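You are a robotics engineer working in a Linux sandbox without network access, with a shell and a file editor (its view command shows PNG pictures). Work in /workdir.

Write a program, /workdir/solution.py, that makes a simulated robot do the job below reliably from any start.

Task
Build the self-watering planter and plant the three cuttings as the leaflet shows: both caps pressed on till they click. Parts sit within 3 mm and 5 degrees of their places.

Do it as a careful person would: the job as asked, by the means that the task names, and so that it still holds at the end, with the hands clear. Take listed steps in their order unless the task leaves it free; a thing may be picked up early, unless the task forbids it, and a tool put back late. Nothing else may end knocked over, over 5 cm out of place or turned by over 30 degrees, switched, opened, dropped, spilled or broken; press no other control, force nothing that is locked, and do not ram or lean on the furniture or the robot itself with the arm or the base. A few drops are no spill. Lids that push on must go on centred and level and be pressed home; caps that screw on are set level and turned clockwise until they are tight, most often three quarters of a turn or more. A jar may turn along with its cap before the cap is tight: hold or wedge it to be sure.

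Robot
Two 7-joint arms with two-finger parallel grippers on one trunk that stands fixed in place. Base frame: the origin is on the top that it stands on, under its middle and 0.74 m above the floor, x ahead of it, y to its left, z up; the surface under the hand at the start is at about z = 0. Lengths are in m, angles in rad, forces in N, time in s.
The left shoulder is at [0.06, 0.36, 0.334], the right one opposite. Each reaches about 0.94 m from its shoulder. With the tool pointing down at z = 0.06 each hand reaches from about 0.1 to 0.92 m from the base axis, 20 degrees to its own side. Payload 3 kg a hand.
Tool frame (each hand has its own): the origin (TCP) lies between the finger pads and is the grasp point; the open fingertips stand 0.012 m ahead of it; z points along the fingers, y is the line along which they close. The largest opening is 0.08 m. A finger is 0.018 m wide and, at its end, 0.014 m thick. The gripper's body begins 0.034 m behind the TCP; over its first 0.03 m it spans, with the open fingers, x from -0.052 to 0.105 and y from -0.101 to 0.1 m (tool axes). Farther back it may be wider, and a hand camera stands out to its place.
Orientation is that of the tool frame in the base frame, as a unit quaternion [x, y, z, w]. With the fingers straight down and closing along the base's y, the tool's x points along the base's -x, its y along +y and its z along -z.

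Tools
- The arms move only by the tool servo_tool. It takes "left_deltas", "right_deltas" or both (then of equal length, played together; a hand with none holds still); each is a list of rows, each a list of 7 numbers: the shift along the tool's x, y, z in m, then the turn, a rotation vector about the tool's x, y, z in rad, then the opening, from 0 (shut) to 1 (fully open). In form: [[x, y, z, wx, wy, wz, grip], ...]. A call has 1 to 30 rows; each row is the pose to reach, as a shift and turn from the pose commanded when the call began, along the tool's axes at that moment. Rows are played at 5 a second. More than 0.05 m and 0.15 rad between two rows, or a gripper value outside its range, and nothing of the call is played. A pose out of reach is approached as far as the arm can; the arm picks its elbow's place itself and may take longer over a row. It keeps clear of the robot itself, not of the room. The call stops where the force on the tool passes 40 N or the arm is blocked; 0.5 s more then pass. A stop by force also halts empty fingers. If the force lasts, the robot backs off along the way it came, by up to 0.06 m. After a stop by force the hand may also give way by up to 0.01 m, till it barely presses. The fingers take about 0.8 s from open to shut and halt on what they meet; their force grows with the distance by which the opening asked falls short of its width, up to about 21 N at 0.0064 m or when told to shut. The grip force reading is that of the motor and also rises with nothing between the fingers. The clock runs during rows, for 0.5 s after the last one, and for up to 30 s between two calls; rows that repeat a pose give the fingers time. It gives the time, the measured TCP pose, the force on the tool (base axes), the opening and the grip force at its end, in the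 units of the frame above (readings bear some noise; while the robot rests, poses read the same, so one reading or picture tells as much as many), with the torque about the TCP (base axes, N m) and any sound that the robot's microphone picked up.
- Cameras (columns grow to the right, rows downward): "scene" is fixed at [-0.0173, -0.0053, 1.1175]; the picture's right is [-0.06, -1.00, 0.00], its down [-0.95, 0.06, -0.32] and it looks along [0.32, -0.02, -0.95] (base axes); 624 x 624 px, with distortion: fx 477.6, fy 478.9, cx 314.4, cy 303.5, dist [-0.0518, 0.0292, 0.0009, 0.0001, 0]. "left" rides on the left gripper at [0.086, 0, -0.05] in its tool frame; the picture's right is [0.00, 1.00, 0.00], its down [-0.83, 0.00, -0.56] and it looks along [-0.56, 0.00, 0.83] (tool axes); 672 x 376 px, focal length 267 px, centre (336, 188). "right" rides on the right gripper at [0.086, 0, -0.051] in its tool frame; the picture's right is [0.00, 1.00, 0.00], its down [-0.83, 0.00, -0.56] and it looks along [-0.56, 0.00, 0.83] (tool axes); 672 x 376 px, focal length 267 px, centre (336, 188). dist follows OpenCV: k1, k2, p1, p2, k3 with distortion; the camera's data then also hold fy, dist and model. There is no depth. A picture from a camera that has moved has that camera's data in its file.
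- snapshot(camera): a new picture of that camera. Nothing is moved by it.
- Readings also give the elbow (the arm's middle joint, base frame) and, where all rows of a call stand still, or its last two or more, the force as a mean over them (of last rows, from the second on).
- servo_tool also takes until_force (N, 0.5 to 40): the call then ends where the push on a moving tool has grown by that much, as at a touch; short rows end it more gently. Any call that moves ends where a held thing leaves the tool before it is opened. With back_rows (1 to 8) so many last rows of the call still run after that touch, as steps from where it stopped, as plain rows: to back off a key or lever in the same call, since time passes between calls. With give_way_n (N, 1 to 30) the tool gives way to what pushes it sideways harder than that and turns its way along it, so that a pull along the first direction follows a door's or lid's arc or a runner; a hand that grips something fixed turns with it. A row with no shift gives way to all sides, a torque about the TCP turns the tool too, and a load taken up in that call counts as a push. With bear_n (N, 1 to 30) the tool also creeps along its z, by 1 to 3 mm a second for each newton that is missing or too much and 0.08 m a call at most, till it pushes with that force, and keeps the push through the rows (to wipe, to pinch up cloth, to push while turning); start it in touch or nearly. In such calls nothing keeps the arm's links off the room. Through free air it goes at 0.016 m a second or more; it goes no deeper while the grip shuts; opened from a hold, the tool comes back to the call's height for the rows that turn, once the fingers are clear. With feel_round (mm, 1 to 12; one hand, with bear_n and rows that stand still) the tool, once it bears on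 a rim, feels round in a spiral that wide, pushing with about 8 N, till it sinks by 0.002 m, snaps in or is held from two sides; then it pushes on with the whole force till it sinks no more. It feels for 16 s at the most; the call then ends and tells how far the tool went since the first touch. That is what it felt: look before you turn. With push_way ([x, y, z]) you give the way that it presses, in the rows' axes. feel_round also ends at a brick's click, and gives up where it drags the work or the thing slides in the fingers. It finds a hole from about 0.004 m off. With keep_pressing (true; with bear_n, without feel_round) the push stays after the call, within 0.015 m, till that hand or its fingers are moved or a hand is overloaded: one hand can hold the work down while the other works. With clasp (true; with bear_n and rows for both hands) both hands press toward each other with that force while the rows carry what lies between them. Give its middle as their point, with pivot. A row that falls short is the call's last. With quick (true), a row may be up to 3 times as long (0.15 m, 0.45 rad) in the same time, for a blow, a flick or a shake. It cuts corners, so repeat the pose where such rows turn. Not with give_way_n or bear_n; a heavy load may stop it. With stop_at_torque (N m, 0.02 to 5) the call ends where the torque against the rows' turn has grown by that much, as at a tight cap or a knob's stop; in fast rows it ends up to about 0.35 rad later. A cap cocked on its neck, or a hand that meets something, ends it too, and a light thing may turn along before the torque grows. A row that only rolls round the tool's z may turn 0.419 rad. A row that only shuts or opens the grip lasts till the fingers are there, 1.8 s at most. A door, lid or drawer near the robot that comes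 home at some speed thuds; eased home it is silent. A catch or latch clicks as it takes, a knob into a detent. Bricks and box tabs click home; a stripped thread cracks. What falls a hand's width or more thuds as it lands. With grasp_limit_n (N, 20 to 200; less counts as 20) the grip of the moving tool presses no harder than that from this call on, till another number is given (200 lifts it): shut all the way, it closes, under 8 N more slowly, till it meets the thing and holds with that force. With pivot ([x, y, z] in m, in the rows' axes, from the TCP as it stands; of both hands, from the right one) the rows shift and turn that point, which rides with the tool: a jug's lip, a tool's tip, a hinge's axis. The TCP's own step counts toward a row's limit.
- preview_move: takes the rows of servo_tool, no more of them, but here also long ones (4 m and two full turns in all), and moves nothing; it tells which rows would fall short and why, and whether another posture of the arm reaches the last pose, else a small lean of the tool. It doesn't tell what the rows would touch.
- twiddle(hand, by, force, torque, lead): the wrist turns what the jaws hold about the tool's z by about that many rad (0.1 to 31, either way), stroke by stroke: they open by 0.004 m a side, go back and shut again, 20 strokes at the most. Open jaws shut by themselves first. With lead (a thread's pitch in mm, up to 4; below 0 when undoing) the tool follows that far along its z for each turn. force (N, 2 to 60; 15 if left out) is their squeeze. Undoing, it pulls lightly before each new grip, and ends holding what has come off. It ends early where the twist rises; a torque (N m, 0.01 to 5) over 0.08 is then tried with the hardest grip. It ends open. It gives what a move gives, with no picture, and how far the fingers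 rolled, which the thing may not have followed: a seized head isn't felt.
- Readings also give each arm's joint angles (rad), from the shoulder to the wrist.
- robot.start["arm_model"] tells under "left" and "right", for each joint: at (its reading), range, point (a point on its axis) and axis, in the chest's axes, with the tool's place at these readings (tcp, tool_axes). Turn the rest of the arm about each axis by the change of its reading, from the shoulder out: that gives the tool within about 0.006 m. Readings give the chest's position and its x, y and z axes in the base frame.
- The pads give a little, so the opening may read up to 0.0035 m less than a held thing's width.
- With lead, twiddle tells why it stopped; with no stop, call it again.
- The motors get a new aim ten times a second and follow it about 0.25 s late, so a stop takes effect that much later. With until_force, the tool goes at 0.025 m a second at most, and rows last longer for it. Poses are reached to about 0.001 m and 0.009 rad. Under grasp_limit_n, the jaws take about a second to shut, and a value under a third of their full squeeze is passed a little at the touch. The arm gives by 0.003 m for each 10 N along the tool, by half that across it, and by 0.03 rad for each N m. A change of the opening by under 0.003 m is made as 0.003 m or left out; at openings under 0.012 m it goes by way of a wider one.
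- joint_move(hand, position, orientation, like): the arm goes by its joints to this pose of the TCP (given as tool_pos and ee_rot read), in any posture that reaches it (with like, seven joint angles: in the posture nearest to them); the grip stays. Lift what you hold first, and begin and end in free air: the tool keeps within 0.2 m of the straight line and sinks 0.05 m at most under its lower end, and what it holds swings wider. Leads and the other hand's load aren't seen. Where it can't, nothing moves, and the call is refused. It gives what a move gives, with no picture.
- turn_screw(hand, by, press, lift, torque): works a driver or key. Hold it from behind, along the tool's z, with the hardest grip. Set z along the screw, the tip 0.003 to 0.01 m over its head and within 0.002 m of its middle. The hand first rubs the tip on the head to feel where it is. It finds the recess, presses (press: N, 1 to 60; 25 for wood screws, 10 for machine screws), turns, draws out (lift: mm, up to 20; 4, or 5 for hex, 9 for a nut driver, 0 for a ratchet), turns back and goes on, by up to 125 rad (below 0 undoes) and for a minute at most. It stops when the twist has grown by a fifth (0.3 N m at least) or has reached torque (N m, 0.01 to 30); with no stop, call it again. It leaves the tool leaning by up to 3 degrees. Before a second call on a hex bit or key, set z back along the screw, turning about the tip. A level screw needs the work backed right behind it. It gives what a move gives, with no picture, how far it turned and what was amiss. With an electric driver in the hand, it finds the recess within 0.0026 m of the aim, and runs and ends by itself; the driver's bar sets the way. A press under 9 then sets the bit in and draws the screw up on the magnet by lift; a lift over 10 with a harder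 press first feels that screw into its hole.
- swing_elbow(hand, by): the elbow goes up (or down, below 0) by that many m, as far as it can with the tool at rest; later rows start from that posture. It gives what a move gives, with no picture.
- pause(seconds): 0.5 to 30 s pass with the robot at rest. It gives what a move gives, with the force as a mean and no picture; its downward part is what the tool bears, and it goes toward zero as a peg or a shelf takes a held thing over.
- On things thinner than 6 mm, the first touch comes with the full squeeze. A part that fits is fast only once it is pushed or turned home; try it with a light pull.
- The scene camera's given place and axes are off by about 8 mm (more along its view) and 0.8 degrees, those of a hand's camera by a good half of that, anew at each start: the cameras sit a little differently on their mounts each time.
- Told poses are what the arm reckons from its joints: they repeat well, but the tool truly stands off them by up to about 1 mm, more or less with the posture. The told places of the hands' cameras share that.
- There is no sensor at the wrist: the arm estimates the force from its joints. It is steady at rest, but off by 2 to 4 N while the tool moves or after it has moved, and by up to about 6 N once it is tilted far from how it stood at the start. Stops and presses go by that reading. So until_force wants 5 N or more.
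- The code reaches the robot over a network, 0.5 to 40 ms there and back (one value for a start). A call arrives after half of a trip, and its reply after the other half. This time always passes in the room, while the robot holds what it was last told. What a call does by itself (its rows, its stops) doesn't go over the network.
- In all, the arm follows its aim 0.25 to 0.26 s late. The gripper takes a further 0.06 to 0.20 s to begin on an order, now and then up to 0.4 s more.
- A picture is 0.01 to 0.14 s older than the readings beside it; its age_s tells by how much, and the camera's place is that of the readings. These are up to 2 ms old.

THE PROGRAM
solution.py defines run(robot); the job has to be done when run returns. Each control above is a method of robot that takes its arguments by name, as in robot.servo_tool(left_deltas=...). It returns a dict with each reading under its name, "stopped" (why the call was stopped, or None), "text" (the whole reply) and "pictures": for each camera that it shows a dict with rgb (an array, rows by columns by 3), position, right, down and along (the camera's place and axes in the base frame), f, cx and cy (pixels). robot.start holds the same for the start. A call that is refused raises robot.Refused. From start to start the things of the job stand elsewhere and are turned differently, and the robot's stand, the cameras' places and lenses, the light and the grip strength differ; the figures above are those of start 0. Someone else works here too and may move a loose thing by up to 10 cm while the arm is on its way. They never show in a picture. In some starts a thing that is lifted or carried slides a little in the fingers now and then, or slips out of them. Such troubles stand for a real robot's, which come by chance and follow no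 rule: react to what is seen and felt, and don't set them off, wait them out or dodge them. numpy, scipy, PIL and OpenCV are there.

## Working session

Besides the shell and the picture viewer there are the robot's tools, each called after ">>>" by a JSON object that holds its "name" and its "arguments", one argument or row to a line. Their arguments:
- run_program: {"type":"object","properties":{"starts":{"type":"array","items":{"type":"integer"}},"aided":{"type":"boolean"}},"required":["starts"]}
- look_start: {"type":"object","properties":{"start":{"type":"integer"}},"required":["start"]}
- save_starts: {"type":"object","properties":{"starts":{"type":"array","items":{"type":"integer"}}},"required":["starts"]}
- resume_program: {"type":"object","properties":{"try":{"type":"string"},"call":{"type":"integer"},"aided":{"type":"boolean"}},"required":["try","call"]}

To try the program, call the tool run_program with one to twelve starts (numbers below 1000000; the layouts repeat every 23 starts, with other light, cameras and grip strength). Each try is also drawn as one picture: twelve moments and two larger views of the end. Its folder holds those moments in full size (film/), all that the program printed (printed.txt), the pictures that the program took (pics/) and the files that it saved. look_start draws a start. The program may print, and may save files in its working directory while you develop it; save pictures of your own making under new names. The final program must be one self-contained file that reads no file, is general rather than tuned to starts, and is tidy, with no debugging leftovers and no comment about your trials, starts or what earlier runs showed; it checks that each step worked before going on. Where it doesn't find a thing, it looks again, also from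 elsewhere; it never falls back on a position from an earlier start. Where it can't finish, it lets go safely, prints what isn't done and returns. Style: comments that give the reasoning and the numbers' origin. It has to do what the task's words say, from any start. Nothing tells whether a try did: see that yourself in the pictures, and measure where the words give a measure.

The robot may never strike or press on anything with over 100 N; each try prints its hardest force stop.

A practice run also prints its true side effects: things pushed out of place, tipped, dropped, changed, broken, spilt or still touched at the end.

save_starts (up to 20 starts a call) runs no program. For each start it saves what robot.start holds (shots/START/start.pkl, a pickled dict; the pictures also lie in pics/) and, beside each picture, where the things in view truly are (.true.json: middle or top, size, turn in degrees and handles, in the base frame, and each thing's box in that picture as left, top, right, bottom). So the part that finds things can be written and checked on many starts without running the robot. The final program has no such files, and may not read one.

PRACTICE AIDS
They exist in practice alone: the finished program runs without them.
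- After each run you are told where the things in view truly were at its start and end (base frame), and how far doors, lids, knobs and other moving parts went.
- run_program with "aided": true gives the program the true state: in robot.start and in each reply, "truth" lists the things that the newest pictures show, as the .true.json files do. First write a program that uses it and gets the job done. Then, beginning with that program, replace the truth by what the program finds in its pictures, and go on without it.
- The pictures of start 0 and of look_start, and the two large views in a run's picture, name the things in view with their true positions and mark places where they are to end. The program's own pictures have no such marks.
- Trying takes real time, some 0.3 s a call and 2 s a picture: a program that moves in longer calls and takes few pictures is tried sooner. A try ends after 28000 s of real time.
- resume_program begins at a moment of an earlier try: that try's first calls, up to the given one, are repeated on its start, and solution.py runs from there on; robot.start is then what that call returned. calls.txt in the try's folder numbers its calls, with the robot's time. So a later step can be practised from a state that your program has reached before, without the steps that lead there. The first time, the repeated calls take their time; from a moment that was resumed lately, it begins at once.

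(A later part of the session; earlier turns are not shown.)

```bash
cd /workdir; cat src/h_job.py
```

```text
# ----------------------------------------------------------------------------- the job

TOUCH = 6       # N; the force reading strays by up to 4 N while the tool moves


class Step:
    """One part's place: at this point (mm) in the frame of the thing that the step base has fitted.
    From where the part first meets its hole or neck it sinks by sink; from above all round it, by
    depth. It has gone in once it stands no more than proud over its place. A part that its hole
    does not centre may be left as far off as play."""

    def __init__(self, shape, base, at, sink=0, depth=None, proud=3, play=np.inf):
        self.shape, self.base, self.at = shape, base, np.array(at) * MM
        self.sink, self.lift = sink * MM, (depth or sink) * MM + HOVER
        self.proud, self.play = proud * MM, play * MM
        self.thing = None

    @property
    def guide(self):
        """The thing by which the place is measured. So that the play of pot and cutting does not
        add up, a cutting goes by the deck."""
        return (self.base.base if self.shape is CUTTING else self.base).thing

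    @property
    def seat(self):
        base = self.base.thing.pose if self.base.thing else self.base.seat
        return base @ pose_of(self.at)

    @property
    def place(self):
        return Place(self.seat, self.lift, self.shape.turns)

    def holds(self, thing):
        """Whether the thing is down in this place. A part that has missed its hole stands at least
        7 mm too high. Only a cutting is free to turn, and the task allows 5 degrees."""
        off = inverse(self.place.nearest(self.shape, thing.pose)) @ thing.pose
        rise = np.abs((placed(off, self.shape.corners) - self.shape.corners)[:, 2]).max()
        return bool(rise < 0.004 and np.hypot(*off[:2, 3]) < (0.01 if self.shape is DECK else 0.005)
                    and tilt_of(off) < 5 * DEG and abs(yaw_of(off)) < 3.5 * DEG)

    def miss(self, thing):
        """How far the thing's middle is off to the side."""
        return np.hypot(*(thing.middle - placed(self.seat, self.shape.middle))[:2])

    def met_by(self, thing):
        """Whether the thing may stay as it is. 0.7 mm are allowed for the measurement."""
        return self.holds(thing) and self.miss(thing) < self.play + 0.0007


def leaflet_steps(trough):
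    """The steps in the leaflet's order. A cutting's lower leaf points to the end with the gauge.
    The deck is only 2.5 mm high at its middle when one side is caught on the rim; caps stand
    2 mm high till they click, and an arch that has swung past its sockets 3 mm. Of the task's 3 mm,
    up to 1.5 go to the deck's play in the trough. An arch that a jolt tips to the end of its play
    stays there, with its middle 3 mm off."""
    start = Step(TROUGH, None, (0, 0, 0))
    start.thing = trough
    deck = Step(DECK, start, (0, 0, 53), sink=7, proud=1.8)
    pots = [Step(POT, deck, (*place, -13), sink=25) for place in POT_PLACES]
    tube = Step(TUBE, deck, (*GAUGE_PLACE, -45), sink=57)
    return [*[Step(WICK, start, (*place, 8), sink=12, depth=52) for place in POT_PLACES],
            deck, Step(FILLER_CAP, deck, (*FILLER_PLACE, 14), sink=11, proud=4), *pots,
            tube, Step(FLOAT, tube, (0, 0, 4), sink=91),
            Step(GAUGE_CAP, tube, (0, 0, 87), sink=8, depth=22, proud=4),
            *[Step(ARCH, deck, (*place, 12), sink=20, proud=2, play=1.2) for place in ARCH_PLACES],
            *[Step(CUTTING, pot, (0, 0, 4), sink=36, play=1.2) for pot in pots]]


class Builder(Crew):
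    """Carries out the steps."""

    def __init__(self, robot):
        super().__init__(robot)
        self.steps = leaflet_steps(self.trough)
        self.checked = False    # the whole planter has been looked at since the last move

    # -- handling

    def enter(self, arm, way):
        self.planner.tried.append((arm, way.goal))
        self.travel(arm, way.gate_joints, way.gate)
        arm.way = way

    def lift(self, arm):
        """Straight up to the top of the hand's way."""
        arm.move(moved(arm.aim, max(arm.way.above[2, 3] - arm.aim[2, 3], 0.001) * UP), pace=0.25)

    def leave(self, arm):
        """Up and out of the hand's way, into free air."""
        if arm.aim[2, 3] < arm.way.above[2, 3] - 0.003:
            self.lift(arm)
        way, arm.way = arm.way, None
        arm.move(way.gate, pace=0.5)

    def measure_hold(self, arm, view):
        """Fits the held thing to the view. Between the flat pads it can only slide along them, turn
        about the line along which they close and, where it is round, roll. Mostly it has not, so a
        larger slide has to fit clearly better."""
        thing, trials = arm.load, []
        _, _, along, point = (arm.hold @ arm.grip.frame)[:3].T
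        frame = view.tool @ pose_of(point) @ turn(y=np.arctan2(along[0], along[2]))
        for slide, handicap in ((0.0005, 0), (0.003, 0.08), (0.007, 0.15)):
            thing.pose = view.tool @ arm.hold
            roll = 0.015 + 12 * slide * (thing.shape is not DECK)
            spread = [slide, 0.0005, slide, 0.015, 0.01 + 15 * slide, roll]
            support, count = align(thing, [view], self.others(), spread, 0.001 + 2 * slide, frame=frame)
            change = inverse(view.tool) @ thing.pose @ inverse(arm.hold)  # DEV
            note('  hold', slide / MM, support, count, change[:3, 3] / MM, rotation_vector(change[:3, :3]) / DEG, 'err', Dev.err(thing))  # DEV
            # A few edges are soon matched by chance, so they count for less.
            trials.append((support * count / (count + 15) - handicap, inverse(view.tool) @ thing.pose))
            if trials[-1][0] > 0.75:
                break
        support, hold = max(trials, key=lambda trial: trial[0])
        arm.hold = hold if support > 0.33 else arm.hold
        thing.pose = view.tool @ arm.hold

    def measure_swing(self, arm, views):
        """Fits how the held arch has swung about the middle of its bow. A leg's two edges are easily
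        mistaken for each other, so the fit starts anew every 2 degrees, which is half a leg's width."""
        arch, trials = arm.load, []
        for swing in np.linspace(-12, 12, 13) * DEG:
            bow = arm.pose @ arm.hold @ pose_of(ARCH_BOW * MM) @ turn(y=swing)
            arch.pose = bow @ pose_of(-ARCH_BOW * MM)
            support, _ = align(arch, views, self.others(), [0.001, 0.0005, 0.001, 0.01, 0.02, 0], 0.003, frame=bow)
            trials.append((support - 0.3 * abs(swing), arch.pose))
        note('  swings', np.array([100 * trial[0] for trial in trials]).round().astype(int))  # DEV
        _, arch.pose = max(trials, key=lambda trial: trial[0])
        arm.hold = inverse(arm.pose) @ arch.pose

    def pick(self, plan):
        """Takes the thing. It is measured from three heights on the way, as it may have been moved."""
        arm, thing, way = plan.arm, plan.thing, plan.pick
        expected, views = thing.pose, []
        Dev.tag = 'pick ' + thing.shape.name  # DEV
        self.stand_aside(self.planner.other(arm), plan.aside)
        arm.set_opening(plan.grip.openings[0])
        self.enter(arm, way)
        for slide in (0.003, 0.002):
            views.append(self.look(arm))
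            there = self.measure(thing, views[-1:], slide) and self.measure(thing, views, slide)
            thing.lost = not there or gap_between(thing.pose, expected)[0] > 0.012
            if any(other.lost for other in self.things):
                self.planner.tried.pop()
                raise Trouble("something is not where it was")
            arm.move(moved(thing.pose @ inverse(expected) @ way.goal, way.lift * UP))
        thing.set_here = False
        if arm.lower(way.lift, 0.004, TOUCH + 2):
            thing.sure = False
            raise Trouble(f"the fingers met something on their way to the {thing.shape.name}")
        self.measure(thing, views + [self.look(arm)], 0.001)
        # 20 N is the gentlest grip that there is; 200 lifts the limit.
        arm.set_opening(0, grasp_limit_n=20 if thing.shape is CUTTING else 200)
        note('  width', arm.width / MM)  # DEV
        if not -0.005 < arm.width - plan.grip.width < 0.003:    # the pads give by up to 3.5 mm
            thing.sure = thing.lost     # either way it is looked for close by
            raise Trouble(f"the fingers did not close on the {thing.shape.name}")
        # Closing has drawn the grip's point into the middle between the pads.
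        hold = inverse(arm.pose) @ thing.pose
        arm.hold = moved(hold, [0, -placed(hold, plan.grip.point)[1], 0])
        arm.load, arm.grip, arm.origin = thing, plan.grip, Place(thing.pose, thing.lift)
        thing.held, thing.lost = True, False
        self.lift(arm)
        Dev.tag = 'lifted ' + thing.shape.name  # DEV
        self.measure_hold(arm, self.look(arm))
        self.leave(arm)
        self.planner.tried.pop()

    def line_up(self, arm, place, sink, step):
        """Brings the held thing to just over its hole. Returns the tool's pose at which it will be
        home. The part and its place are measured in the same pictures, so that errors cancel."""
        shape = arm.load.shape
        Dev.tag = 'hover ' + shape.name  # DEV
        for height in (sink + 0.008, sink + 0.003):
            view = self.look(arm)
            self.measure_hold(arm, view)
            if step and (step.guide.lost or not self.measure(step.guide, [view], 0.001)):
                step.guide.lost = True
                raise Trouble(f"the {step.guide.shape.name} is not where it was")
            goal = (step.place if step else place).nearest(shape, arm.way.goal @ arm.hold) @ inverse(arm.hold)
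            if not self.planner.allows(goal, arm.grip.openings[1]):
                raise Trouble(f"the {shape.name} has slid too far in the fingers")
            over = arm.aim[2, 3] - goal[2, 3]
            arm.move(moved(goal, over * UP), pace=0.15)
            if arm.lower(over - height, 0.004, TOUCH + 2):
                note('  early touch', (arm.pose - goal)[:3, 3] / MM, arm.force)  # DEV
                break
        return goal

    def put(self, arm, way, place, step=None):
        """Sets the held thing into the place, which is the step's if there is one, and lets go."""
        thing, goal, sink = arm.load, way.goal, step.sink if step else max(place.lift - HOVER, 0.005)
        self.enter(arm, way)
        arm.move(way.above, pace=0.5)
        arm.snapped = False
        try:
            for _ in range(3):
                goal = self.line_up(arm, place, sink, step)
                if self.feed(arm, goal, sink, step):
                    break
                self.lift(arm)
            else:
                if step:
                    step.base.thing.sure = False
                raise Trouble(f"the {thing.shape.name} does not go into its place")
        except Slip as slip:    # from here it may well have dropped into its place, so it is looked for there first
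            print(f"Trouble: {slip}.")
            note('TROUBLE', slip, 'over its place')  # DEV
        thing.pose = moved(goal, (arm.pose - goal)[:3, 3] * [1, 1, 0]) @ arm.hold
        thing.lift, thing.clicked, thing.presses = max(way.lift, PICK_LIFT), arm.snapped, 0
        arm.load, thing.held, thing.set_here = None, False, True
        self.let_go(arm, thing, step)
        for _ in range(3):
            if step and thing.sure and step.miss(thing) > step.play:
                self.centre(arm, thing, step)
        self.leave(arm)
        if step and thing.sure:
            self.planner.tried.clear()

    def let_go(self, arm, thing, step):
        """Opens the fingers, lifts them off, and looks whether the thing has stayed in its place.
        What is under strain follows one finger, so the fingers first give it just 2 mm each."""
        thing.sure = False
        arm.set_opening(arm.grip.width + 0.0042)
        if thing.shape is TUBE and thing.standing and not step:
            arm.lower(0.003, 0.001, TOUCH)      # if its collar rests on the pads, it stays hanging on one
        arm.set_opening(arm.grip.openings[1])
        self.lift(arm)
        Dev.tag = 'left ' + thing.shape.name  # DEV
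        views = [self.look(arm)]
        thing.sure = self.sits(thing, step, views) if step else self.measure(thing, views, 0.002)
        note('  TRUE', Dev.rec(thing), step and step.miss(thing) / MM)  # DEV

    def centre(self, arm, thing, step):
        """Takes the thing under the hand, and sets it in the middle of its place. An arch need only
        be tipped upright. A cutting has to be lifted; it may have missed by chance or for hanging
        aslant, so half the miss is allowed for."""
        seat, rise = step.place.nearest(thing.shape, thing.pose), 0.001 * UP
        if thing.shape is CUTTING:
            rise = 0.003 * UP
            arm.hold = moved(arm.hold, arm.hold[:3, :3] @ ((inverse(seat) @ thing.pose)[:3, 3] * [0.5, 0.5, 0]))
        grasp, goal = thing.pose @ inverse(arm.hold), seat @ inverse(arm.hold)
        note('  centre', step.miss(thing) / MM)  # DEV
        thing.sure = False
        arm.move(moved(grasp, arm.way.lift * UP), pace=0.25)
        if not arm.lower(arm.way.lift, 0.004, TOUCH):
            arm.set_opening(0)
            arm.move(moved(grasp, rise), moved(goal, rise), pace=0.05)
            arm.lower(rise[2] + 0.003, 0.001, TOUCH)
            note('  refed', (arm.pose - goal)[:3, 3] / MM, arm.force)  # DEV
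            thing.pose = goal @ arm.hold
            self.let_go(arm, thing, step)

    def straighten(self, plan, step):
        """Goes back to a part that is down in its place but off its middle, and centres it."""
        arm = plan.arm
        self.stand_aside(self.planner.other(arm), plan.aside)
        arm.set_opening(plan.grip.openings[0])
        self.enter(arm, plan.pick)
        arm.grip, arm.hold = plan.grip, plan.hold
        self.centre(arm, plan.thing, step)
        self.leave(arm)

    def feed(self, arm, goal, sink, step):
        """Lowers the held thing, from just over its hole, till it bears. True if it is then home.
        Where it stops short, it stands on the rim, and the hand feels round for the hole."""
        def height():
            return arm.pose[2, 3] - goal[2, 3]

        proud = step.proud if step else 0.004
        touched = arm.lower(0.006, 0.001, TOUCH) or arm.lower(sink + 0.003, 0.0015, TOUCH)
        note('  fed', touched, (arm.pose - goal)[:3, 3] / MM, arm.force)  # DEV
        short = height() > proud
        if short:
            arm.play([arm.aim] * 3, bear_n=8, feel_round=3, push_way=(-arm.aim[2, :3]).tolist())
            note('  felt', (arm.pose - goal)[:3, 3] / MM, arm.force)  # DEV
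        # An arch that has turned between the pads gets nearly as low with its legs 12 mm off, beside
        # the sockets. The hand's own camera sees it edge on, and so does not show that.
        across = self.look_across(arm) if short and arm.load.shape is ARCH else []
        if height() < proud and not across:
            return touched or not step
        # It may also have slid up between the fingers, or down. Two cameras may differ by 3 mm.
        home, view = goal @ arm.hold, self.look(arm)
        self.measure_hold(arm, view)
        if across:
            self.measure_swing(arm, [view, *across])
        off = (arm.pose @ arm.hold - home)[:3, 3]
        note('  off', off / MM, len(across), 'err', Dev.err(arm.load))  # DEV
        return off[2] < proud + 0.003 * len(across) and np.hypot(*off[:2]) < 0.007

    def sits(self, thing, step, views):
        """Whether the views show the thing in the step's place. An arch may lean in its sockets by
        up to 3 degrees."""
        shape, others = thing.shape, self.others(thing)
        seat = step.place.nearest(thing.shape, thing.pose)  # DEV
        trials = [Thing(shape, thing.pose @ turn(x=tip * DEG)) for tip in ((0, -2.5, 2.5) if shape is ARCH else (0,))]
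        if shape is CUTTING and len(views) > 1:
            spin_by_leaves(trials[0], views, others, self.planner.table)
        lean = 0.025 if shape in (ARCH, DECK) else 0.008
        spin = 0.08 if shape is CUTTING else 0.002 / shape.extent * bool(shape.turns)
        fits = [align(trial, views, others, [0.001, 0.001, 0.002, lean, lean, spin],
                      0.004 + lean * shape.height, frame=thing.pose) for trial in trials]
        (support, count), trial = max(fits), trials[fits.index(max(fits))]
        colour = colour_shown(trial, views, others)
        note('  sits', thing.shape.name, support, count, colour, (trial.pose - seat)[:3, 3] / MM, gap_between(trial.pose, seat)[1] / DEG, 'err', Dev.err(trial))  # DEV
        if count >= 20 and not (borne_out(support, colour) and step.holds(trial)):
            return False
        thing.pose = trial.pose if count >= 20 else thing.pose
        return True

    def push(self, arm, way, place):
        """Pushes a thing along with the held tube, and puts the tube away."""
        thing = place.thing
        self.enter(arm, way)
        arm.move(way.above, pace=0.5)
        Dev.tag = 'push ' + thing.shape.name  # DEV
        view = self.look(arm)
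        self.measure_hold(arm, view)
        if thing.lost or not self.measure(thing, [view], 0.002):
            thing.lost = True
            raise Trouble(f"the {thing.shape.name} is not where it was")
        goal = moved(way.goal, (Push(thing, place.shift).pose - way.goal @ arm.hold)[:3, 3])
        arm.move(moved(goal, way.lift * UP), pace=0.25)
        thing.sure = thing.set_here = False     # it is looked for round the push's end
        if not arm.lower(way.lift, 0.003, TOUCH):
            arm.creep(place.shift, 0.003, TOUCH)
            thing.pose = moved(thing.pose, 0.9 * (arm.pose - goal)[:3, 3] * [1, 1, 0])
            note('  pushed', (arm.pose - goal)[:3, 3] / MM, arm.force)  # DEV
            arm.move(goal, pace=0.25)
            self.look(arm)  # DEV
        self.leave(arm)
        self.set_aside(arm)

    def point_at(self, thing, arm, way, aside):
        """Brings the shut fingertips to the top of their way onto the thing, as that is seen on the way."""
        self.stand_aside(self.planner.other(arm), aside)
        arm.set_opening(0)
        self.enter(arm, way)
        before = thing.middle
        self.measure(thing, [self.look(arm)], 0.001)
        arm.move(moved(way.above, thing.middle - before), pace=0.3)

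    def drag(self, thing, poke, shift):
        """Draws the thing along under the fingertips, which hold better on it than it does on the table."""
        Dev.tag = 'drag ' + thing.shape.name  # DEV
        arm, way, _ = poke
        self.point_at(thing, *poke)
        thing.sure = thing.set_here = False     # it is looked for half way along
        thing.pose = moved(thing.pose, shift / 2)
        if arm.lower(way.lift + 0.004, 0.001, TOUCH):
            note('  touched', (arm.pose - way.goal)[:3, 3] / MM, arm.force)  # DEV
            shares = np.r_[np.zeros(6), np.linspace(0, 1, 20)]      # the push takes a second to build up
            arm.play([moved(arm.aim, share * shift) for share in shares],
                     bear_n=TOUCH, push_way=(-arm.aim[2, :3]).tolist())
            note('  dragged', (arm.pose - way.goal)[:3, 3] / MM, arm.force, arm.reply['stopped'])  # DEV
        self.leave(arm)

    def press(self, cap):
        """Presses the cap with the shut fingertips, harder each time, till it is heard to snap."""
        Dev.tag = 'press ' + cap.shape.name  # DEV
        poke = self.planner.poke(cap, [placed(cap.pose, cap.shape.height * UP)])
        if not poke:
            raise Trouble(f"no hand gets onto the {cap.shape.name}")
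        self.point_at(cap, *poke)
        arm, way, _ = poke
        above = arm.aim
        arm.snapped = False
        # The arm gives by up to 12 mm at 40 N. It stops 0.25 s late, so longer strides press harder still.
        for force, stride in ((15, 0.001), (25, 0.001), (35, 0.001), (40, 0.002)):
            if not arm.snapped:
                arm.lower(way.lift + 0.012, stride, force)
                note('  pressed', force, (arm.pose - way.goal)[:3, 3] / MM, arm.force, arm.snapped)  # DEV
                arm.move(above, pace=0.25)
        cap.clicked, cap.presses = arm.snapped, cap.presses + (not arm.snapped)
        self.leave(arm)
        if not cap.clicked:
            raise Trouble(f"the {cap.shape.name} did not click")

    # -- when something has gone wrong

    def set_aside(self, arm, skip=0):
        """Puts the held thing on a free spot or back where it was, passing over so many of these
        places. If there is no such way, it is lowered where it is till it bears."""
        thing = arm.load
        thing.pose = arm.pose @ arm.hold
        attitudes = [True] if thing.shape is DECK else [True] * (thing.standing and thing.shape.stands) + [False]
        places = [Place(thing.set_down(spot, upright), HOVER, 0, spot=True)
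                  for upright in attitudes for spot in self.planner.free_spots(thing)]
        for place in places + [arm.origin] if thing.shape.stands else [arm.origin] + places:
            way = self.planner.way_down(arm, place)
            skip -= bool(way)
            if skip < 0:
                self.put(arm, way, place)
                thing.sure = thing.set_here = False     # the trouble may have come from a false idea of it
                return
        arm.way = Way(arm.aim, 0)
        with suppress(Trouble):
            arm.lower(arm.aim[2, 3], 0.004, TOUCH)
        arm.set_opening(arm.grip.openings[0])
        self.mislay(arm)

    def mislay(self, arm):
        """Notes that the hand's load has left it and lies somewhere below."""
        thing, arm.load = arm.load, None
        thing.pose = arm.pose @ arm.hold
        thing.pose = moved(thing.pose, -thing.bottom * UP)
        thing.held, thing.lost, thing.sure, thing.lift = False, True, True, PICK_LIFT

    def recover(self):
        """Brings both hands, empty, into free air."""
        for arm in self.arms:
            for attempt in range(4):
                try:
                    if arm.load and arm.width < arm.grip.width - 0.005:
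                        self.mislay(arm)
                    if not arm.load and arm.width > arm.opening + 0.003:      # shut on something else
                        arm.set_opening(arm.width + 0.012)
                    if arm.way:
                        self.leave(arm)
                    if arm.load:
                        self.set_aside(arm, attempt if attempt < 3 else np.inf)
                except Trouble as trouble:
                    self.report(trouble)

    def report(self, trouble):
        print(f"Trouble: {trouble}.")
        note('TROUBLE', trouble); Dev.trouble()  # DEV
        if isinstance(trouble, Slip) and trouble.arm.load:
            self.mislay(trouble.arm)

    # -- the steps

    def early_move(self):
        """Parts that stand close to the trough may be hemmed in once the planter has grown. The
        plan that takes the next such part away while that is easier; or None."""
        planter = [Thing(step.shape, step.seat) for step in self.steps]
        shapes = [step.shape for step in self.steps]
        for thing in self.things:
            beside = (np.abs(placed(inverse(self.trough.pose), thing.middle)[:2]) < [0.33, 0.21]).all()
            if beside and thing.shape.stands and not (thing.fitted or thing.shape is DECK) and thing.early_moves:
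                first = shapes.index(thing.shape)
                gone = [other for other in self.things if other.shape in shapes[:first]]
                move = self.planner.early_move(thing, self.steps[first].place,
                                               planter[:first + shapes.count(thing.shape) - 1], gone)
                thing.early_moves = thing.early_moves - 1 if move else 0
                if move:
                    return move
        return None

    def get_at(self, thing):
        """For a thing that no hand can take: it is drawn out, or room is made round it. Failing
        that it is looked at anew."""
        dragging = self.planner.dragging_move(thing)
        if dragging:
            note('PLAN drag', thing.shape.name, thing.middle / MM, dragging[1] / MM, dragging[0][0].side, Dev.pit(dragging[0][1]), dragging[0][1].cost)  # DEV
            return self.drag(thing, *dragging)
        plan = not thing.standing and self.planner.removal(self.planner.neighbours(thing), thing, DOUBTFUL)
        if not plan:
            thing.sure = False
            raise Trouble(f"no grip is to be had on the {thing.shape.name}")
        note('PLAN removal', plan.thing.shape.name, plan.thing.middle / MM, plan.cost)  # DEV
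        self.pick(plan)
        self.put(plan.arm, plan.put, plan.place)

    def advance(self, step):
        """One move toward getting the step done; or, if a part is in its place, the step's end."""
        place = step.place
        loose = [thing for thing in self.planner.all(step.shape) if not thing.fitted]
        for thing in loose:
            if step.met_by(thing) and thing.presses < 2:
                if step.shape in CAPS and not thing.clicked:
                    self.press(thing)
                if step.shape is DECK:      # feeling for the rim may have dragged the trough along
                    self.shift(self.trough, levelled(thing.pose))
                if step.shape not in (ARCH, CUTTING):
                    thing.pose = step.seat
                step.thing, thing.fitted = thing, True
                return
        self.checked = False
        for thing in loose:
            plan = step.holds(thing) and not step.met_by(thing) and self.planner.transfer(thing)
            if plan:
                note('PLAN straighten', thing.shape.name, plan.arm.side, step.miss(thing) / MM, Dev.pit(plan.pick), plan.cost)  # DEV
                return self.straighten(plan, step)
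        plan = (step.shape is DECK and self.early_move()) or self.planner.next_move(loose, place)
        if not plan:
            return self.get_at(loose[self.random.integers(len(loose))])
        note('PLAN', plan.thing.shape.name, plan.arm.side, plan.thing.middle / MM, 'g', plan.thing.shape.grips.index(plan.grip), Dev.pit(plan.pick), Dev.pit(plan.put), plan.cost, plan.place is place or plan.place.pose[:3, 3] / MM)  # DEV
        if step.shape is DECK and plan.place is place:
            # The deck will hide the trough, so the hand measures that from the same posture beforehand.
            Dev.tag = 'before deck'  # DEV
            self.stand_aside(self.planner.other(plan.arm), plan.aside)
            self.travel(plan.arm, plan.put.gate_joints, plan.put.gate)
            self.measure(self.trough, [self.look(plan.arm)], 0.003)
        self.pick(plan)
        if isinstance(plan.place, Push):
            self.push(plan.arm, plan.put, plan.place)
        else:
            self.put(plan.arm, plan.put, plan.place, step if plan.place is place else None)

    def check(self):
        """Looks at the finished planter from all sides. What does not seem to sit gets a closer look."""
        Dev.tag = 'check'  # DEV
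        views = self.look_round(self.trough.middle + 0.06 * UP, 0.2, 0.25, 4)
        self.measure(self.planner.all(DECK)[0], views, 0.001)
        for step in self.steps:
            step.thing.sure = step.shape in (WICK, FLOAT) or self.sits(step.thing, step, views)     # those are covered
        self.checked = True

    def build(self):
        self.survey()
        troubles = 0
        for _ in range(8 * len(self.steps)):
            try:
                self.update_map()
                for step in self.steps:
                    # A part that has been knocked since is set anew, unless it is latched or carries others.
                    fast = any(other.base is step and other.thing for other in self.steps)
                    if step.thing and not (step.met_by(step.thing) or fast or step.thing.clicked):
                        step.thing.fitted, step.thing = False, None
                step = next((step for step in self.steps if not step.thing), None)
                if step:
                    self.advance(step)
                elif self.checked:
                    return
                else:
                    self.check()
            except Trouble as trouble:
                troubles += 1
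                if troubles > 20 or isinstance(trouble, DeadEnd):
                    raise
                self.report(trouble)
                self.recover()

    def finish(self):
        """Leaves the hands empty and clear, and tells what is not done."""
        self.recover()
        for arm in self.arms:
            with suppress(Trouble):
                self.stand_aside(arm, self.planner.rest(arm))
        left = [step.shape.name for step in self.steps if not (step.thing and step.holds(step.thing))]
        print(f"Not done: {', '.join(left)}." if left else "The planter is built and planted.")


def run(robot):
    builder = Builder(robot)
    Dev.things = lambda: builder.things  # DEV
    try:
        builder.build()
    except Exception as trouble:    # whatever it is, the hands still have to let go safely
        note(traceback.format_exc())  # DEV
        builder.report(trouble)
    builder.finish()
```

```bash
cd /workdir; sed -n 1,480p src/d_plan.py
```

```text
# ----------------------------------------------------------------------------- planning

# The least gap to other things for each box of the hand. The fingers work close to things by
# nature and are placed most exactly, so what they have to spare counts two or three times.
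HAND_GAPS = np.array([1, 1, 2, 2, 4, 4, 4, 4, 4]) * MM
HAND_WEIGHTS = np.array([3, 3, 2, 2, 1, 1, 1, 1, 1])
AMPLE_SPARE = 0.03      # what the hand has to spare is counted up to this
LINK_GAP = 0.01
SELF_GAP = 0.022        # the controller falls short of poses where the robot is nearer to itself
# What should be left to spare beyond that, for each kind of gap (see Planner.spare).
LIKED_SPARE = np.array([12, 30, 20, 20]) * MM
# How far each joint stays from the ends of its range. Near those of the wrist the controller
# swings the elbow far out, so they are given a wide berth.
LEAST_SLACK = np.array([0.1, 0.1, 0.1, 0.03, 0.2, 0.12, 0.2])
LIKED_SLACK = np.array([0.4, 0.4, 0.4, 0.2, 0.8, 0.4, 0.7])
UNFIT = 100             # added to the cost of a plan that breaks one of these limits
EASY = 3.0              # a plan that costs no more than this is not worth a detour
DOUBTFUL = 12.0         # one that costs more than this is likely to fail
HOVER = 0.015           # a part is first measured this far over all that is round its place
LATTICE_CORNER, LATTICE_STEP, LATTICE_SIZE = np.array([-110, -130, -190]) * MM, 0.002, (126, 131, 118)


def fixed_balls(arms):
    """Balls (x, y, z, radius) for the arms' feet and columns, the camera post and its bracket;
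    and those from which SELF_GAP is to be kept. As preview_move tells, the controller stays
    0.1 m from a foot's axis in front and 0.11 m at its sides, but pays no heed to the bracket,
    where 4 mm will do."""
    column = [*[[0, 0, z, 60] for z in (150, 185, 220, 260)],
              *[[x, y, 30, 60] for x in (-40, -100) for y in (-40, 40)]]
    feet = [[0, 0, 20, 78], [0, 0, 60, 72], [0, 0, 110, 66]], [[-12, 0, z, 92] for z in (20, 60, 110)]
    bracket = np.array([[0, 0, 10, 50], [0, 0, 60, 40], *[[x, 0, 110, 30] for x in (-80, -40, 0, 20, 45)]])
    post = np.array([[-0.15 * (z - 50), 0, z, 30] for z in range(150, 950, 40)])
    return [np.vstack([*(np.array(foot + column) * MM + [*arm.base, 0] for arm in arms),
                       (bracket - [0, 0, 0, less]) * MM, post * MM]) for foot, less in zip(feet, (0, 18))]


def box_distance(low, high, x, y, z):
    """How far points lie outside a box; below 0 inside."""
    beyond = [np.abs(v - (a + b) / 2) - (b - a) / 2 for v, a, b in zip((x, y, z), low, high)]
    return (np.sqrt(sum(np.maximum(v, 0) ** 2 for v in beyond))
            + np.minimum(np.maximum(np.maximum(beyond[0], beyond[1]), beyond[2]), 0))


def inside(area, points):
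    """How far the points lie within an area (least and greatest x and y)."""
    return np.minimum(points[..., :2] - area[0], area[1] - points[..., :2]).min(-1)


@lru_cache(maxsize=8)
def hand_lattice(opening_mm):
    """What the hand has to spare against a point, for a lattice of points in the tool frame."""
    axes = np.ix_(*(corner + LATTICE_STEP * np.arange(size)
                    for corner, size in zip(LATTICE_CORNER, LATTICE_SIZE)))
    spare = np.full(LATTICE_SIZE, AMPLE_SPARE, np.float32)
    for low, high, least, weight in zip(*hand_boxes(opening_mm * MM), HAND_GAPS, HAND_WEIGHTS):
        distance = box_distance(low, high, *axes)
        np.minimum(spare, weight * (distance - least), out=spare, casting="unsafe")
    return spare


def hand_to_bounds(poses, opening, fence):
    """What the hand has to spare against the table and the fence, at each tool pose. The table's
    height is known best of all, so that counts three times."""
    lows, highs = hand_boxes(opening)
    middles = poses[:, :3, 3:] + poses[:, :3, :3] @ (lows + highs).T / 2
    halves = np.abs(poses[:, :3, :3]) @ (highs - lows).T / 2
    to_fence = (np.diff(fence, axis=0).T / 2 - np.abs(middles[:, :2] - fence.mean(0)[:, None]) - halves[:, :2]).min(1)
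    to_table = middles[:, 2] - halves[:, 2]
    return (np.minimum(to_fence - HAND_GAPS, 3 * (to_table - HAND_GAPS)) * HAND_WEIGHTS).min(1)


def hand_to_points(poses, opening, points):
    """What the hand has to spare against the points, at each tool pose."""
    lattice, spare = hand_lattice(round(opening / MM)), np.full(len(poses), AMPLE_SPARE)
    to_cells = (pose_of(LATTICE_STEP / 2 - LATTICE_CORNER) @ inverse(poses) / LATTICE_STEP).astype(np.float32)
    hearts = poses[:, :3, 3] - 0.07 * poses[:, :3, 2]       # all of the hand lies within 0.15 m
    points = points[((points > hearts.min(0) - 0.15) & (points < hearts.max(0) + 0.15)).all(1)]
    for first in range(0, len(poses) if len(points) else 0, 16):
        batch = to_cells[first:first + 16]
        cells = (batch[:, :3, :3] @ points.T.astype(np.float32) + batch[:, :3, 3:]).astype(np.int32)
        spare[first:first + 16] = lattice.take(
            np.ravel_multi_index(cells.swapaxes(0, 1), LATTICE_SIZE, mode="clip")).min(1)
    return spare


def hand_to_balls(poses, opening, balls):
    """The gap between the hand and the nearest ball, at each tool pose."""
    local = (balls[..., :3] - poses[:, None, :3, 3]) @ poses[:, :3, :3]
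    k, i = np.nonzero(np.linalg.norm(local + [0, 0, 0.07], axis=2) < 0.3)
    radii = np.broadcast_to(balls[..., 3], local.shape[:2])[k, i]
    gaps = np.full(len(poses), 0.07)
    for low, high in zip(*hand_boxes(opening)):
        np.minimum.at(gaps, k, box_distance(low, high, *local[k, i].T) - radii)
    return gaps


def strain(*shares, unfit=UNFIT):
    """What it costs each plan to have only these shares of the room that it would like to spare."""
    shares = np.column_stack(shares)
    worst = shares.min(1)
    return 2 * ((1 - shares.clip(-3, 1)) ** 2).sum(1) + (worst < 0) * (unfit - 10 * worst)


def cheapest(plans):
    return min(filter(None, plans), key=lambda plan: plan.cost, default=None)


class Place:
    """Where a thing is or is to go: its pose, how far straight up it has to be lifted from there,
    and in how many ways it may be turned about the vertical (0: any)."""

    def __init__(self, pose, lift=PICK_LIFT, turns=1, spot=False):
        self.pose, self.lift, self.turns = pose, lift, turns
        self.spot = spot        # a free spot of the table, where it may not have room every way round

    def turned(self, shape, shares):
        """Its poses for these shares of a full turn."""
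        shares = np.floor(shares * self.turns) / self.turns if self.turns else shares
        middle = placed(self.pose, shape.middle)
        return moved(turns_about(2, 2 * np.pi * shares) @ moved(self.pose, -middle), middle)

    def nearest(self, shape, pose):
        """Of its poses, the one that is turned least from this."""
        poses = self.turned(shape, np.arange(1440) / 1440)
        return poses[np.sum(poses[:, :3, :3] * pose[:3, :3], (1, 2)).argmax()]


class Push(Place):
    """Where the gauge tube hangs upright just over the table and just behind a thing, to push that
    along by shift."""

    def __init__(self, thing, shift):
        self.thing, self.shift = thing, shift
        corners = placed(thing.pose, thing.shape.corners)
        behind = ((corners - thing.middle) @ unit(shift)).min() - TUBE.radius - 0.002
        foot = thing.middle * [1, 1, 0] + behind * unit(shift) + 0.004 * UP
        super().__init__(pose_of(foot), corners[:, 2].max() + HOVER, 0)


class Way:
    """A checked way for a hand: in along its fingers from a gate in free air, then straight down
    to the goal. gate_joints is the arm's posture at the gate."""

    def __init__(self, goal, lift, gate_joints=None, cost=0.0):
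        self.goal, self.lift, self.gate_joints, self.cost = goal, lift, gate_joints, cost
        self.above = moved(goal, lift * UP)
        self.gate = self.above @ pose_of([0, 0, -0.05])

    def steps(self):
        """Poses along the way, from the goal outward."""
        rises = np.linspace(0, self.lift, int(self.lift / 0.035) + 2)
        return [*(moved(self.goal, rise * UP) for rise in rises), (self.above + self.gate) / 2, self.gate]


class Transfer:
    """One hand's plan for taking a thing by a grip and putting it in a place, while the other arm
    waits in the posture aside. hold is the thing's pose in the tool frame."""

    def __init__(self, thing, grip, hold, arm, aside, pick, put, place, cost):
        self.thing, self.grip, self.hold, self.arm, self.aside = thing, grip, hold, arm, aside
        self.pick, self.put, self.place, self.cost = pick, put, place, cost


class Planner:
    """Knows what stands where, and finds grips and ways that touch nothing else."""

    def __init__(self, arms):
        self.arms = arms
        self.things = []
        self.fixed, self.guarded = fixed_balls(arms)
        self.random = np.random.default_rng(0)
        self.tried = []     # (arm, tool pose) that came to nothing since a part was last set down
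        # Until the table's edges are seen, the arms stay about where they start.
        self.fence = np.array([[-0.45, -0.62], [0.73, 0.7]])
        self.table = np.array([[0, -0.4], [0.7, 0.4]])

    def set_table(self, corners):
        """A wall stands 20 mm behind the table, whose last 4 mm do not show in its colour. Others
        may stand 0.15 m from its ends."""
        self.table, self.fence = corners, corners + [[-0.35, -0.15], [0.024, 0.15]]

    def other(self, arm):
        return self.arms[1 - self.arms.index(arm)]

    def all(self, shape):
        return [thing for thing in self.things if thing.shape is shape]

    def rest(self, arm, work=()):
        """The posture in which an arm waits: its hand high over its foot, above all that the
        other does. Its shoulder stands out sideways, so where the work is near its foot, it faces
        the other arm's wrist there; only roughly, so that it need not move for each new part."""
        bearing = 0.0
        for point in sorted(work, key=lambda point: np.linalg.norm((point - arm.base)[:2]))[:1]:
            x, y, _ = point + 0.1 * unit(self.other(arm).base - point) - arm.base
            if np.linalg.norm((point - arm.base)[:2]) < 0.35:
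                bearing = np.clip(0.35 * round(np.arctan2(y, x) / 0.35), -1.4, 1.4)
        return arm.posture(pose_of(arm.base) @ turn(z=bearing) @ tool_pose([0.3, 0, 0.72]))[0][0]

    def room(self, without=(), added=()):
        """A search tree of points on the things."""
        things = [thing for thing in self.things if thing not in without and not thing.held]
        points = np.vstack([[[0, 0, 9]], *(placed(thing.pose, thing.shape.skin) for thing in [*things, *added])])
        return cKDTree(points[points[:, 2] > 0.002], balanced_tree=False)

    def hand_spare(self, poses, opening, room):
        return np.minimum(hand_to_points(poses, opening, room.data), hand_to_bounds(poses, opening, self.fence))

    def spare(self, arm, joints, opening, room, aside):
        """For each posture, what there is to spare between hand and room, links and room, arm and
        the robot's fixed parts, arm and the robot's moving parts. The other arm is in the posture
        aside."""
        poses, balls = arm.link_balls(joints)
        hand_spare = self.hand_spare(poses, opening, room)

        links, radii = balls[:, 4:], Arm.BALLS[4:]      # from the elbow on
        to_things = room.query(links, distance_upper_bound=0.11)[0]
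        link_gap = (np.minimum.reduce([to_things, inside(self.fence, links), links[..., 2]]) - radii).min(1)

        def gap_to(robot):
            apart = cdist(links.reshape(-1, 3), robot[:, :3]).reshape(len(links), len(radii), -1)
            return np.minimum((apart - robot[:, 3] - radii[:, None]).min((1, 2)),
                              hand_to_balls(poses, opening, robot))

        other_pose, other_balls = self.other(arm).link_balls(aside)
        other_hand = placed(other_pose[0], [[0, y, -0.06] for y in (-0.06, 0, 0.06)]
                            + [[0.07, 0, -0.06], [0, 0, -0.02]])
        other = np.vstack([np.c_[other_balls[0], Arm.BALLS], np.c_[other_hand, np.full(5, 0.07)]])
        upper_arm = np.dstack([balls[:, :4], np.tile(Arm.BALLS[:4], (len(balls), 1))])
        folded = np.linalg.norm(balls[:, 8:, None] - balls[:, None, :2], axis=3)    # wrist to shoulder
        moving_gap = np.minimum.reduce([gap_to(other), hand_to_balls(poses, opening, upper_arm),
                                        (folded - Arm.BALLS[:2] - Arm.BALLS[8:, None]).min((1, 2))])
        return np.c_[hand_spare, link_gap - LINK_GAP, gap_to(self.guarded) - SELF_GAP, moving_gap - SELF_GAP]

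    def load_gaps(self, points, room):
        """The gap between what is carried (a row of points for each pose) and all else."""
        to_robot = (cdist(points.reshape(-1, 3), self.fixed[:, :3]) - self.fixed[:, 3]).min(1)
        to_things = room.query(points, distance_upper_bound=0.04)[0]
        return np.minimum.reduce([to_robot.reshape(to_things.shape), to_things,
                                  inside(self.fence, points), points[..., 2]]).min(1)

    def load_costs(self, shape, poses, room, on_table=False):
        """What it costs to have a thing of this shape at each of the poses, clear of all else. On
        the table, it is judged just over it and has to be within its edges."""
        skin = shape.sparse_skin[:200 if shape.large else 40]
        points = skin @ poses[:, :3, :3].swapaxes(1, 2) + poses[:, None, :3, 3]
        gaps = self.load_gaps(points + on_table * HOVER * UP, room)
        if on_table:
            gaps = np.minimum(2 * gaps - 0.006, inside(self.table, points).min(1) / 2)
        return strain((gaps - 0.006) / 0.015)

    # -- grips

    def path_costs(self, arm, path, swings, opening, room, aside):
        """The costs of a batch of short paths (a list of batches of tool poses), and the postures
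        at their ends."""
        joints, reached = arm.posture(path[0], swings)
        shares = np.full((len(joints), 11), np.inf)
        for poses in path:
            joints, there = arm.solve(poses, joints, rounds=4)
            reached &= there
            shares = np.minimum(shares, np.c_[self.spare(arm, joints, opening, room, aside) / LIKED_SPARE,
                                              (arm.slack(joints) - LEAST_SLACK) / (LIKED_SLACK - LEAST_SLACK)])
        # The controller keeps the robot off itself, so a way that may be a little too tight for it
        # does no harm. That, and what has failed before, is tried only if all else is much worse.
        doubts = -shares[:, 2:4].clip(-0.6, 0)
        shares[:, 2:4] += doubts
        repeats = sum((np.linalg.norm(path[0][:, :3, 3] - pose[:3, 3], axis=1) < 0.08)
                      & (np.sum(path[0][:, :3, :3] * pose[:3, :3], (1, 2)) > 1 + 2 * np.cos(0.6))
                      for user, pose in self.tried if user is arm)
        return (strain(shares) + 2 * UNFIT * ~reached + 0.4 * np.abs(swings) + 20 * doubts.sum(1) + 2 * repeats
                + 2 * (np.abs(joints[:, 0]) - 1.8).clip(0)                  # an arm turned backward
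                + (0.9 - joints[:, 3]).clip(0)                              # an arm stretched out
                + 0.02 * np.abs(joints[:, 6] - arm.joints[6])), joints      # a long turn of the wrist

    def best_way(self, arm, goals, lift, opening, thing, aside, costs=0.0, shifts=()):
        """The cheapest Way to one of these tool poses at the thing, from which the hand can go on by
        the shifts; or None."""
        ways, room = [], self.room([thing])
        path = [moved(goals, shift) for shift in shifts] + Way(goals, lift).steps()
        for swing in (0, -0.5, 0.5, -1, 1):
            more, joints = self.path_costs(arm, path, swing, opening, room, aside)
            more += costs
            best = more.argmin()
            ways += [Way(goals[best], lift, joints[best], more[best])] * bool(more[best] < UNFIT)
        return cheapest(ways)

    def poke(self, thing, tops, shifts=()):
        """The arm, its Way and the other arm's posture for pressing with shut fingers on one of these
        points of the thing; or None. Best they stand upright; where they lean, their lower edge presses."""
        yaws, pitches = np.mgrid[0:360:15, -66:67:11].reshape(2, -1) * DEG
        goals = np.array([tool_pose(top, yaw, pitch) @ pose_of([0.009 * np.sign(pitch), 0, -FINGERTIP])
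                          for top in tops for yaw, pitch in zip(yaws, pitches)])
        asides = [self.rest(self.other(arm), tops) for arm in self.arms]
        ways = [self.best_way(arm, goals, 0.01, 0.0, thing, aside, 3 * np.abs(np.tile(pitches, len(tops))), shifts)
                for arm, aside in zip(self.arms, asides)]
        best = ways.index(cheapest(ways))
        return ways[best] and (self.arms[best], ways[best], asides[best])

    def way_down(self, arm, place):
        """The Way by which the arm brings its load to the place as it holds it now, or None."""
        poses = place.turned(arm.load.shape, np.arange(72) / 72)
        costs = self.load_costs(arm.load.shape, poses, self.room(), True) if place.spot else 0.0
        return self.best_way(arm, poses @ inverse(arm.hold), place.lift, arm.grip.openings[1], arm.load,
                             self.other(arm).joints, costs)

    def allows(self, pose, opening):
        """Whether a hand with this pose is clear of things and table, if only just."""
        return min(hand_to_points(pose[None], opening, self.room().data)[0],
                   hand_to_bounds(pose[None], opening, self.fence)[0] / 2) > -0.006

    def transfer(self, thing, place=None, start=None, without=(), added=(), enough=1.5):
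        """The cheapest Transfer of the thing from start (where it is, if left out) to the place,
        or None. With no place it is only picked up. The search ends at a cost that is enough."""
        shape, ends = thing.shape, [start or Place(thing.pose, thing.lift), *([place] if place else [])]
        around = self.room([thing, *without], added)
        best = None
        for grip in shape.grips:
            search = GripSearch(self, thing, grip, ends, around)
            for arm in sorted(self.arms, key=lambda arm: search.reach(arm)):
                if best and best.cost < enough + grip.cost:
                    return best
                best = cheapest([best, search.best(arm, enough)])
        return best

    def free_spots(self, thing, away_from=()):
        """Roomy spots on the table, within easy reach, to set the thing down on; the best first."""
        xs, ys = (np.arange(low + 0.08, high - 0.08, 0.02) for low, high in self.table.T)
        spots = np.array([[x, y, 0] for x in xs for y in ys])
        room = np.minimum(cKDTree(self.room([thing]).data[1:, :2]).query(spots[:, :2])[0], inside(self.table, spots))
        reach = np.array([np.linalg.norm(spots - arm.base, axis=1) for arm in self.arms])
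        usable = (room > thing.shape.width / 2 + 0.015) & (reach.min(0) > 0.2) & (spots[:, 0] > 0.15)
        for point in away_from:
            usable &= np.linalg.norm(spots[:, :2] - point[:2], axis=1) > 0.16
        merit = ((room - thing.shape.radius).clip(max=0.1) - 0.1 * (reach.max(0) - 0.65).clip(0)
                 - 0.5 * (0.34 - reach.min(0)).clip(0))
        found = []
        while usable.any() and len(found) < 4:
            found.append(spots[usable][merit[usable].argmax()])
            usable &= np.linalg.norm(spots - found[-1], axis=1) > 0.12
        return found

    def stopover(self, thing, place, upright, stops=0):
        """The Transfer that sets the thing down on a free spot, upright or on its side, so that it
        goes on to the place easily; or the first of several that do. Its cost is that of the
        whole way. None if there is none."""
        for spot in self.free_spots(thing)[:3]:
            onward = self.transfer(thing, place, Place(thing.set_down(spot, upright), turns=0, spot=True))
            if onward:
                stop = Place(onward.pick.goal @ onward.hold, HOVER, thing.shape.turns if upright else 1)
                first = self.first_move(thing, stop, stops)
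                if first:
                    first.cost += onward.cost + 1
                    return first
        return None

    def first_move(self, thing, place, stops=2):
        """The first Transfer of the cheapest way to the place with no more than so many stops."""
        best = self.transfer(thing, place)
        if not stops or (best and best.cost < EASY):
            return best
        alone = self.transfer(thing)
        if not alone or (best and best.cost < alone.cost + 2):
            return best
        if not thing.standing:
            best = cheapest([best, self.stopover(thing, place, False)])
        if stops > 1 and thing.shape.stands and (thing.standing or not best or best.cost > 2 * EASY):
            best = cheapest([best, self.stopover(thing, place, True, int(not thing.standing))])
        return best

    def neighbours(self, thing):
        """The things round this one that could be set elsewhere; the nearest first."""
        return sorted((other for other in self.things if other is not thing and other.shape.stands
                       and not other.fitted and np.linalg.norm(other.middle - thing.middle) < 0.22),
                      key=lambda other: np.linalg.norm((other.middle - thing.middle)[:2]))

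    def removal(self, others, thing, limit):
        """A Transfer, cheaper than limit, that takes one of the others away from the thing; or None."""
        for other in others:
            for spot in self.free_spots(other, [thing.middle]):
                move = self.transfer(other, Place(other.set_down(spot, other.standing), HOVER, 0, spot=True))
                if move and move.cost < limit:
                    return move
        return None

    def clearing_move(self, thing):
        """If a loose neighbour makes the thing hard to get at: the Transfer that takes that one
        out of the way. Otherwise None."""
        alone = self.transfer(thing, enough=1)
        limit = alone.cost - 1 if alone else UNFIT
        if limit < 1:
            return None
        near = self.neighbours(thing)
        for gone in [[other] for other in near] + [near] * (len(near) > 1):
            freed = self.transfer(thing, without=gone, enough=1)
            move = freed and freed.cost < limit and self.removal(gone, thing, limit + 1)
            if move:
                return move
        return None

    def early_move(self, thing, place, planter, gone):
        """If the thing will be hard to get at once the parts gone stand in the planter: the Transfer
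        that takes it to a free spot now. Otherwise None."""
        later = self.transfer(thing, without=gone, added=planter, enough=EASY - 1)
        if later and later.cost < EASY:
            return None
        now = self.transfer(thing, enough=1)
        if not now or now.cost > (later.cost - 0.5 if later else DOUBTFUL):
            return None
        return self.stopover(thing, place, thing.standing)

    def pushing_move(self, thing):
        """Close to an arm's foot there may be no room for a hand, yet enough for the gauge tube. The
        Transfer that takes the tube to a Push after which the thing can be gripped; or None. Round
        things slide off each other, so a push is no longer than 60 mm."""
        tube, moves = self.all(TUBE)[0], []
        if tube.fitted or tube is thing or not tube.standing:
            return None
        room = self.room([thing, tube])
        for shift in ring(0.06, [0, 0, 0], 12):
            push = Push(thing, shift)
            lane = np.array([moved(thing.pose, share * shift) for share in (0.25, 0.5, 0.75, 1)])
            free = max(*self.load_costs(thing.shape, lane, room, True),
                       *self.load_costs(TUBE, push.pose[None], room, True)) < UNFIT
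            onward = free and self.transfer(thing, start=Place(lane[-1]))
            move = onward and self.transfer(tube, push)
            if move:
                move.cost += onward.cost
                moves.append(move)
        return cheapest(moves)

    def dragging_move(self, thing):
        """A thing that has fallen where no hand gets round it may still be in reach of a fingertip. A
        poke on its back, and the shift by which that draws it out to where it can be gripped; or None."""
        if thing.standing and thing.bottom > 0.003:     # in a hole
            return None
        skin = placed(thing.pose, np.vstack([piece.skin for piece in thing.shape.body]))
        overhead = 0.2 * thing.middle + 0.8 * placed(thing.pose, thing.shape.sparse_skin[:4]) + 0.05 * UP
        tops, room, lanes = skin[cKDTree(skin).query(overhead)[1]], self.room([thing]), []
        for shift in ring(0.05, [0, 0, 0], 16):
            lane = skin + np.linspace(0, shift, 11)[:, None] + HOVER / 2 * UP
            gaps = self.load_gaps(lane, room).clip(max=0.006)       # they should grow till they are ample
            free = np.diff(gaps).min() > -0.001 and gaps[-1] > 0.005 and inside(self.table, lane[-1]).min() > 0.02
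            onward = free and self.transfer(thing, None, Place(moved(thing.pose, shift)), self.neighbours(thing))
            if onward:
                # Along itself a round thing slides. Across, it rolls from under the fingers; once they
                # have gone 1.5 radii they are 40 degrees down its front, and would squeeze it back.
                along = abs(unit(shift) @ thing.pose[:3, 2])
                rolled = np.linalg.norm(np.cross(shift, thing.pose[:3, 2])) * (not thing.standing)
                lanes.append((onward.cost - 4 * along, shift / max(rolled / (1.5 * thing.shape.radius), 1)))
        for _, shift in sorted(lanes, key=lambda lane: lane[0])[:4]:
            poke = self.poke(thing, tops, [shift])
            if poke:
                return poke, shift
        return None

    def next_move(self, things, place):
        """The next Transfer toward getting one of the things into the place, or None."""
        best = None
        for thing in sorted(things, key=lambda thing: np.linalg.norm(thing.middle - place.pose[:3, 3])):
            best = cheapest([best, self.transfer(thing, place)])
            if best and best.cost < EASY / 2:
                break
        if best and best.cost < EASY:
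            return best
        for thing in [best.thing] if best else things:
            move = self.clearing_move(thing) or cheapest([best, self.first_move(thing, place)])
            if not move or move.cost > DOUBTFUL:
                move = cheapest([move, self.pushing_move(thing)])
            if move:
                return move
        return None


class RouteSearch:
    """Looks for a way through free air for an arm, from where it is to the goal posture."""

    def __init__(self, planner, arm, goal):
        self.planner, self.arm, self.goal, self.random = planner, arm, goal, planner.random
```

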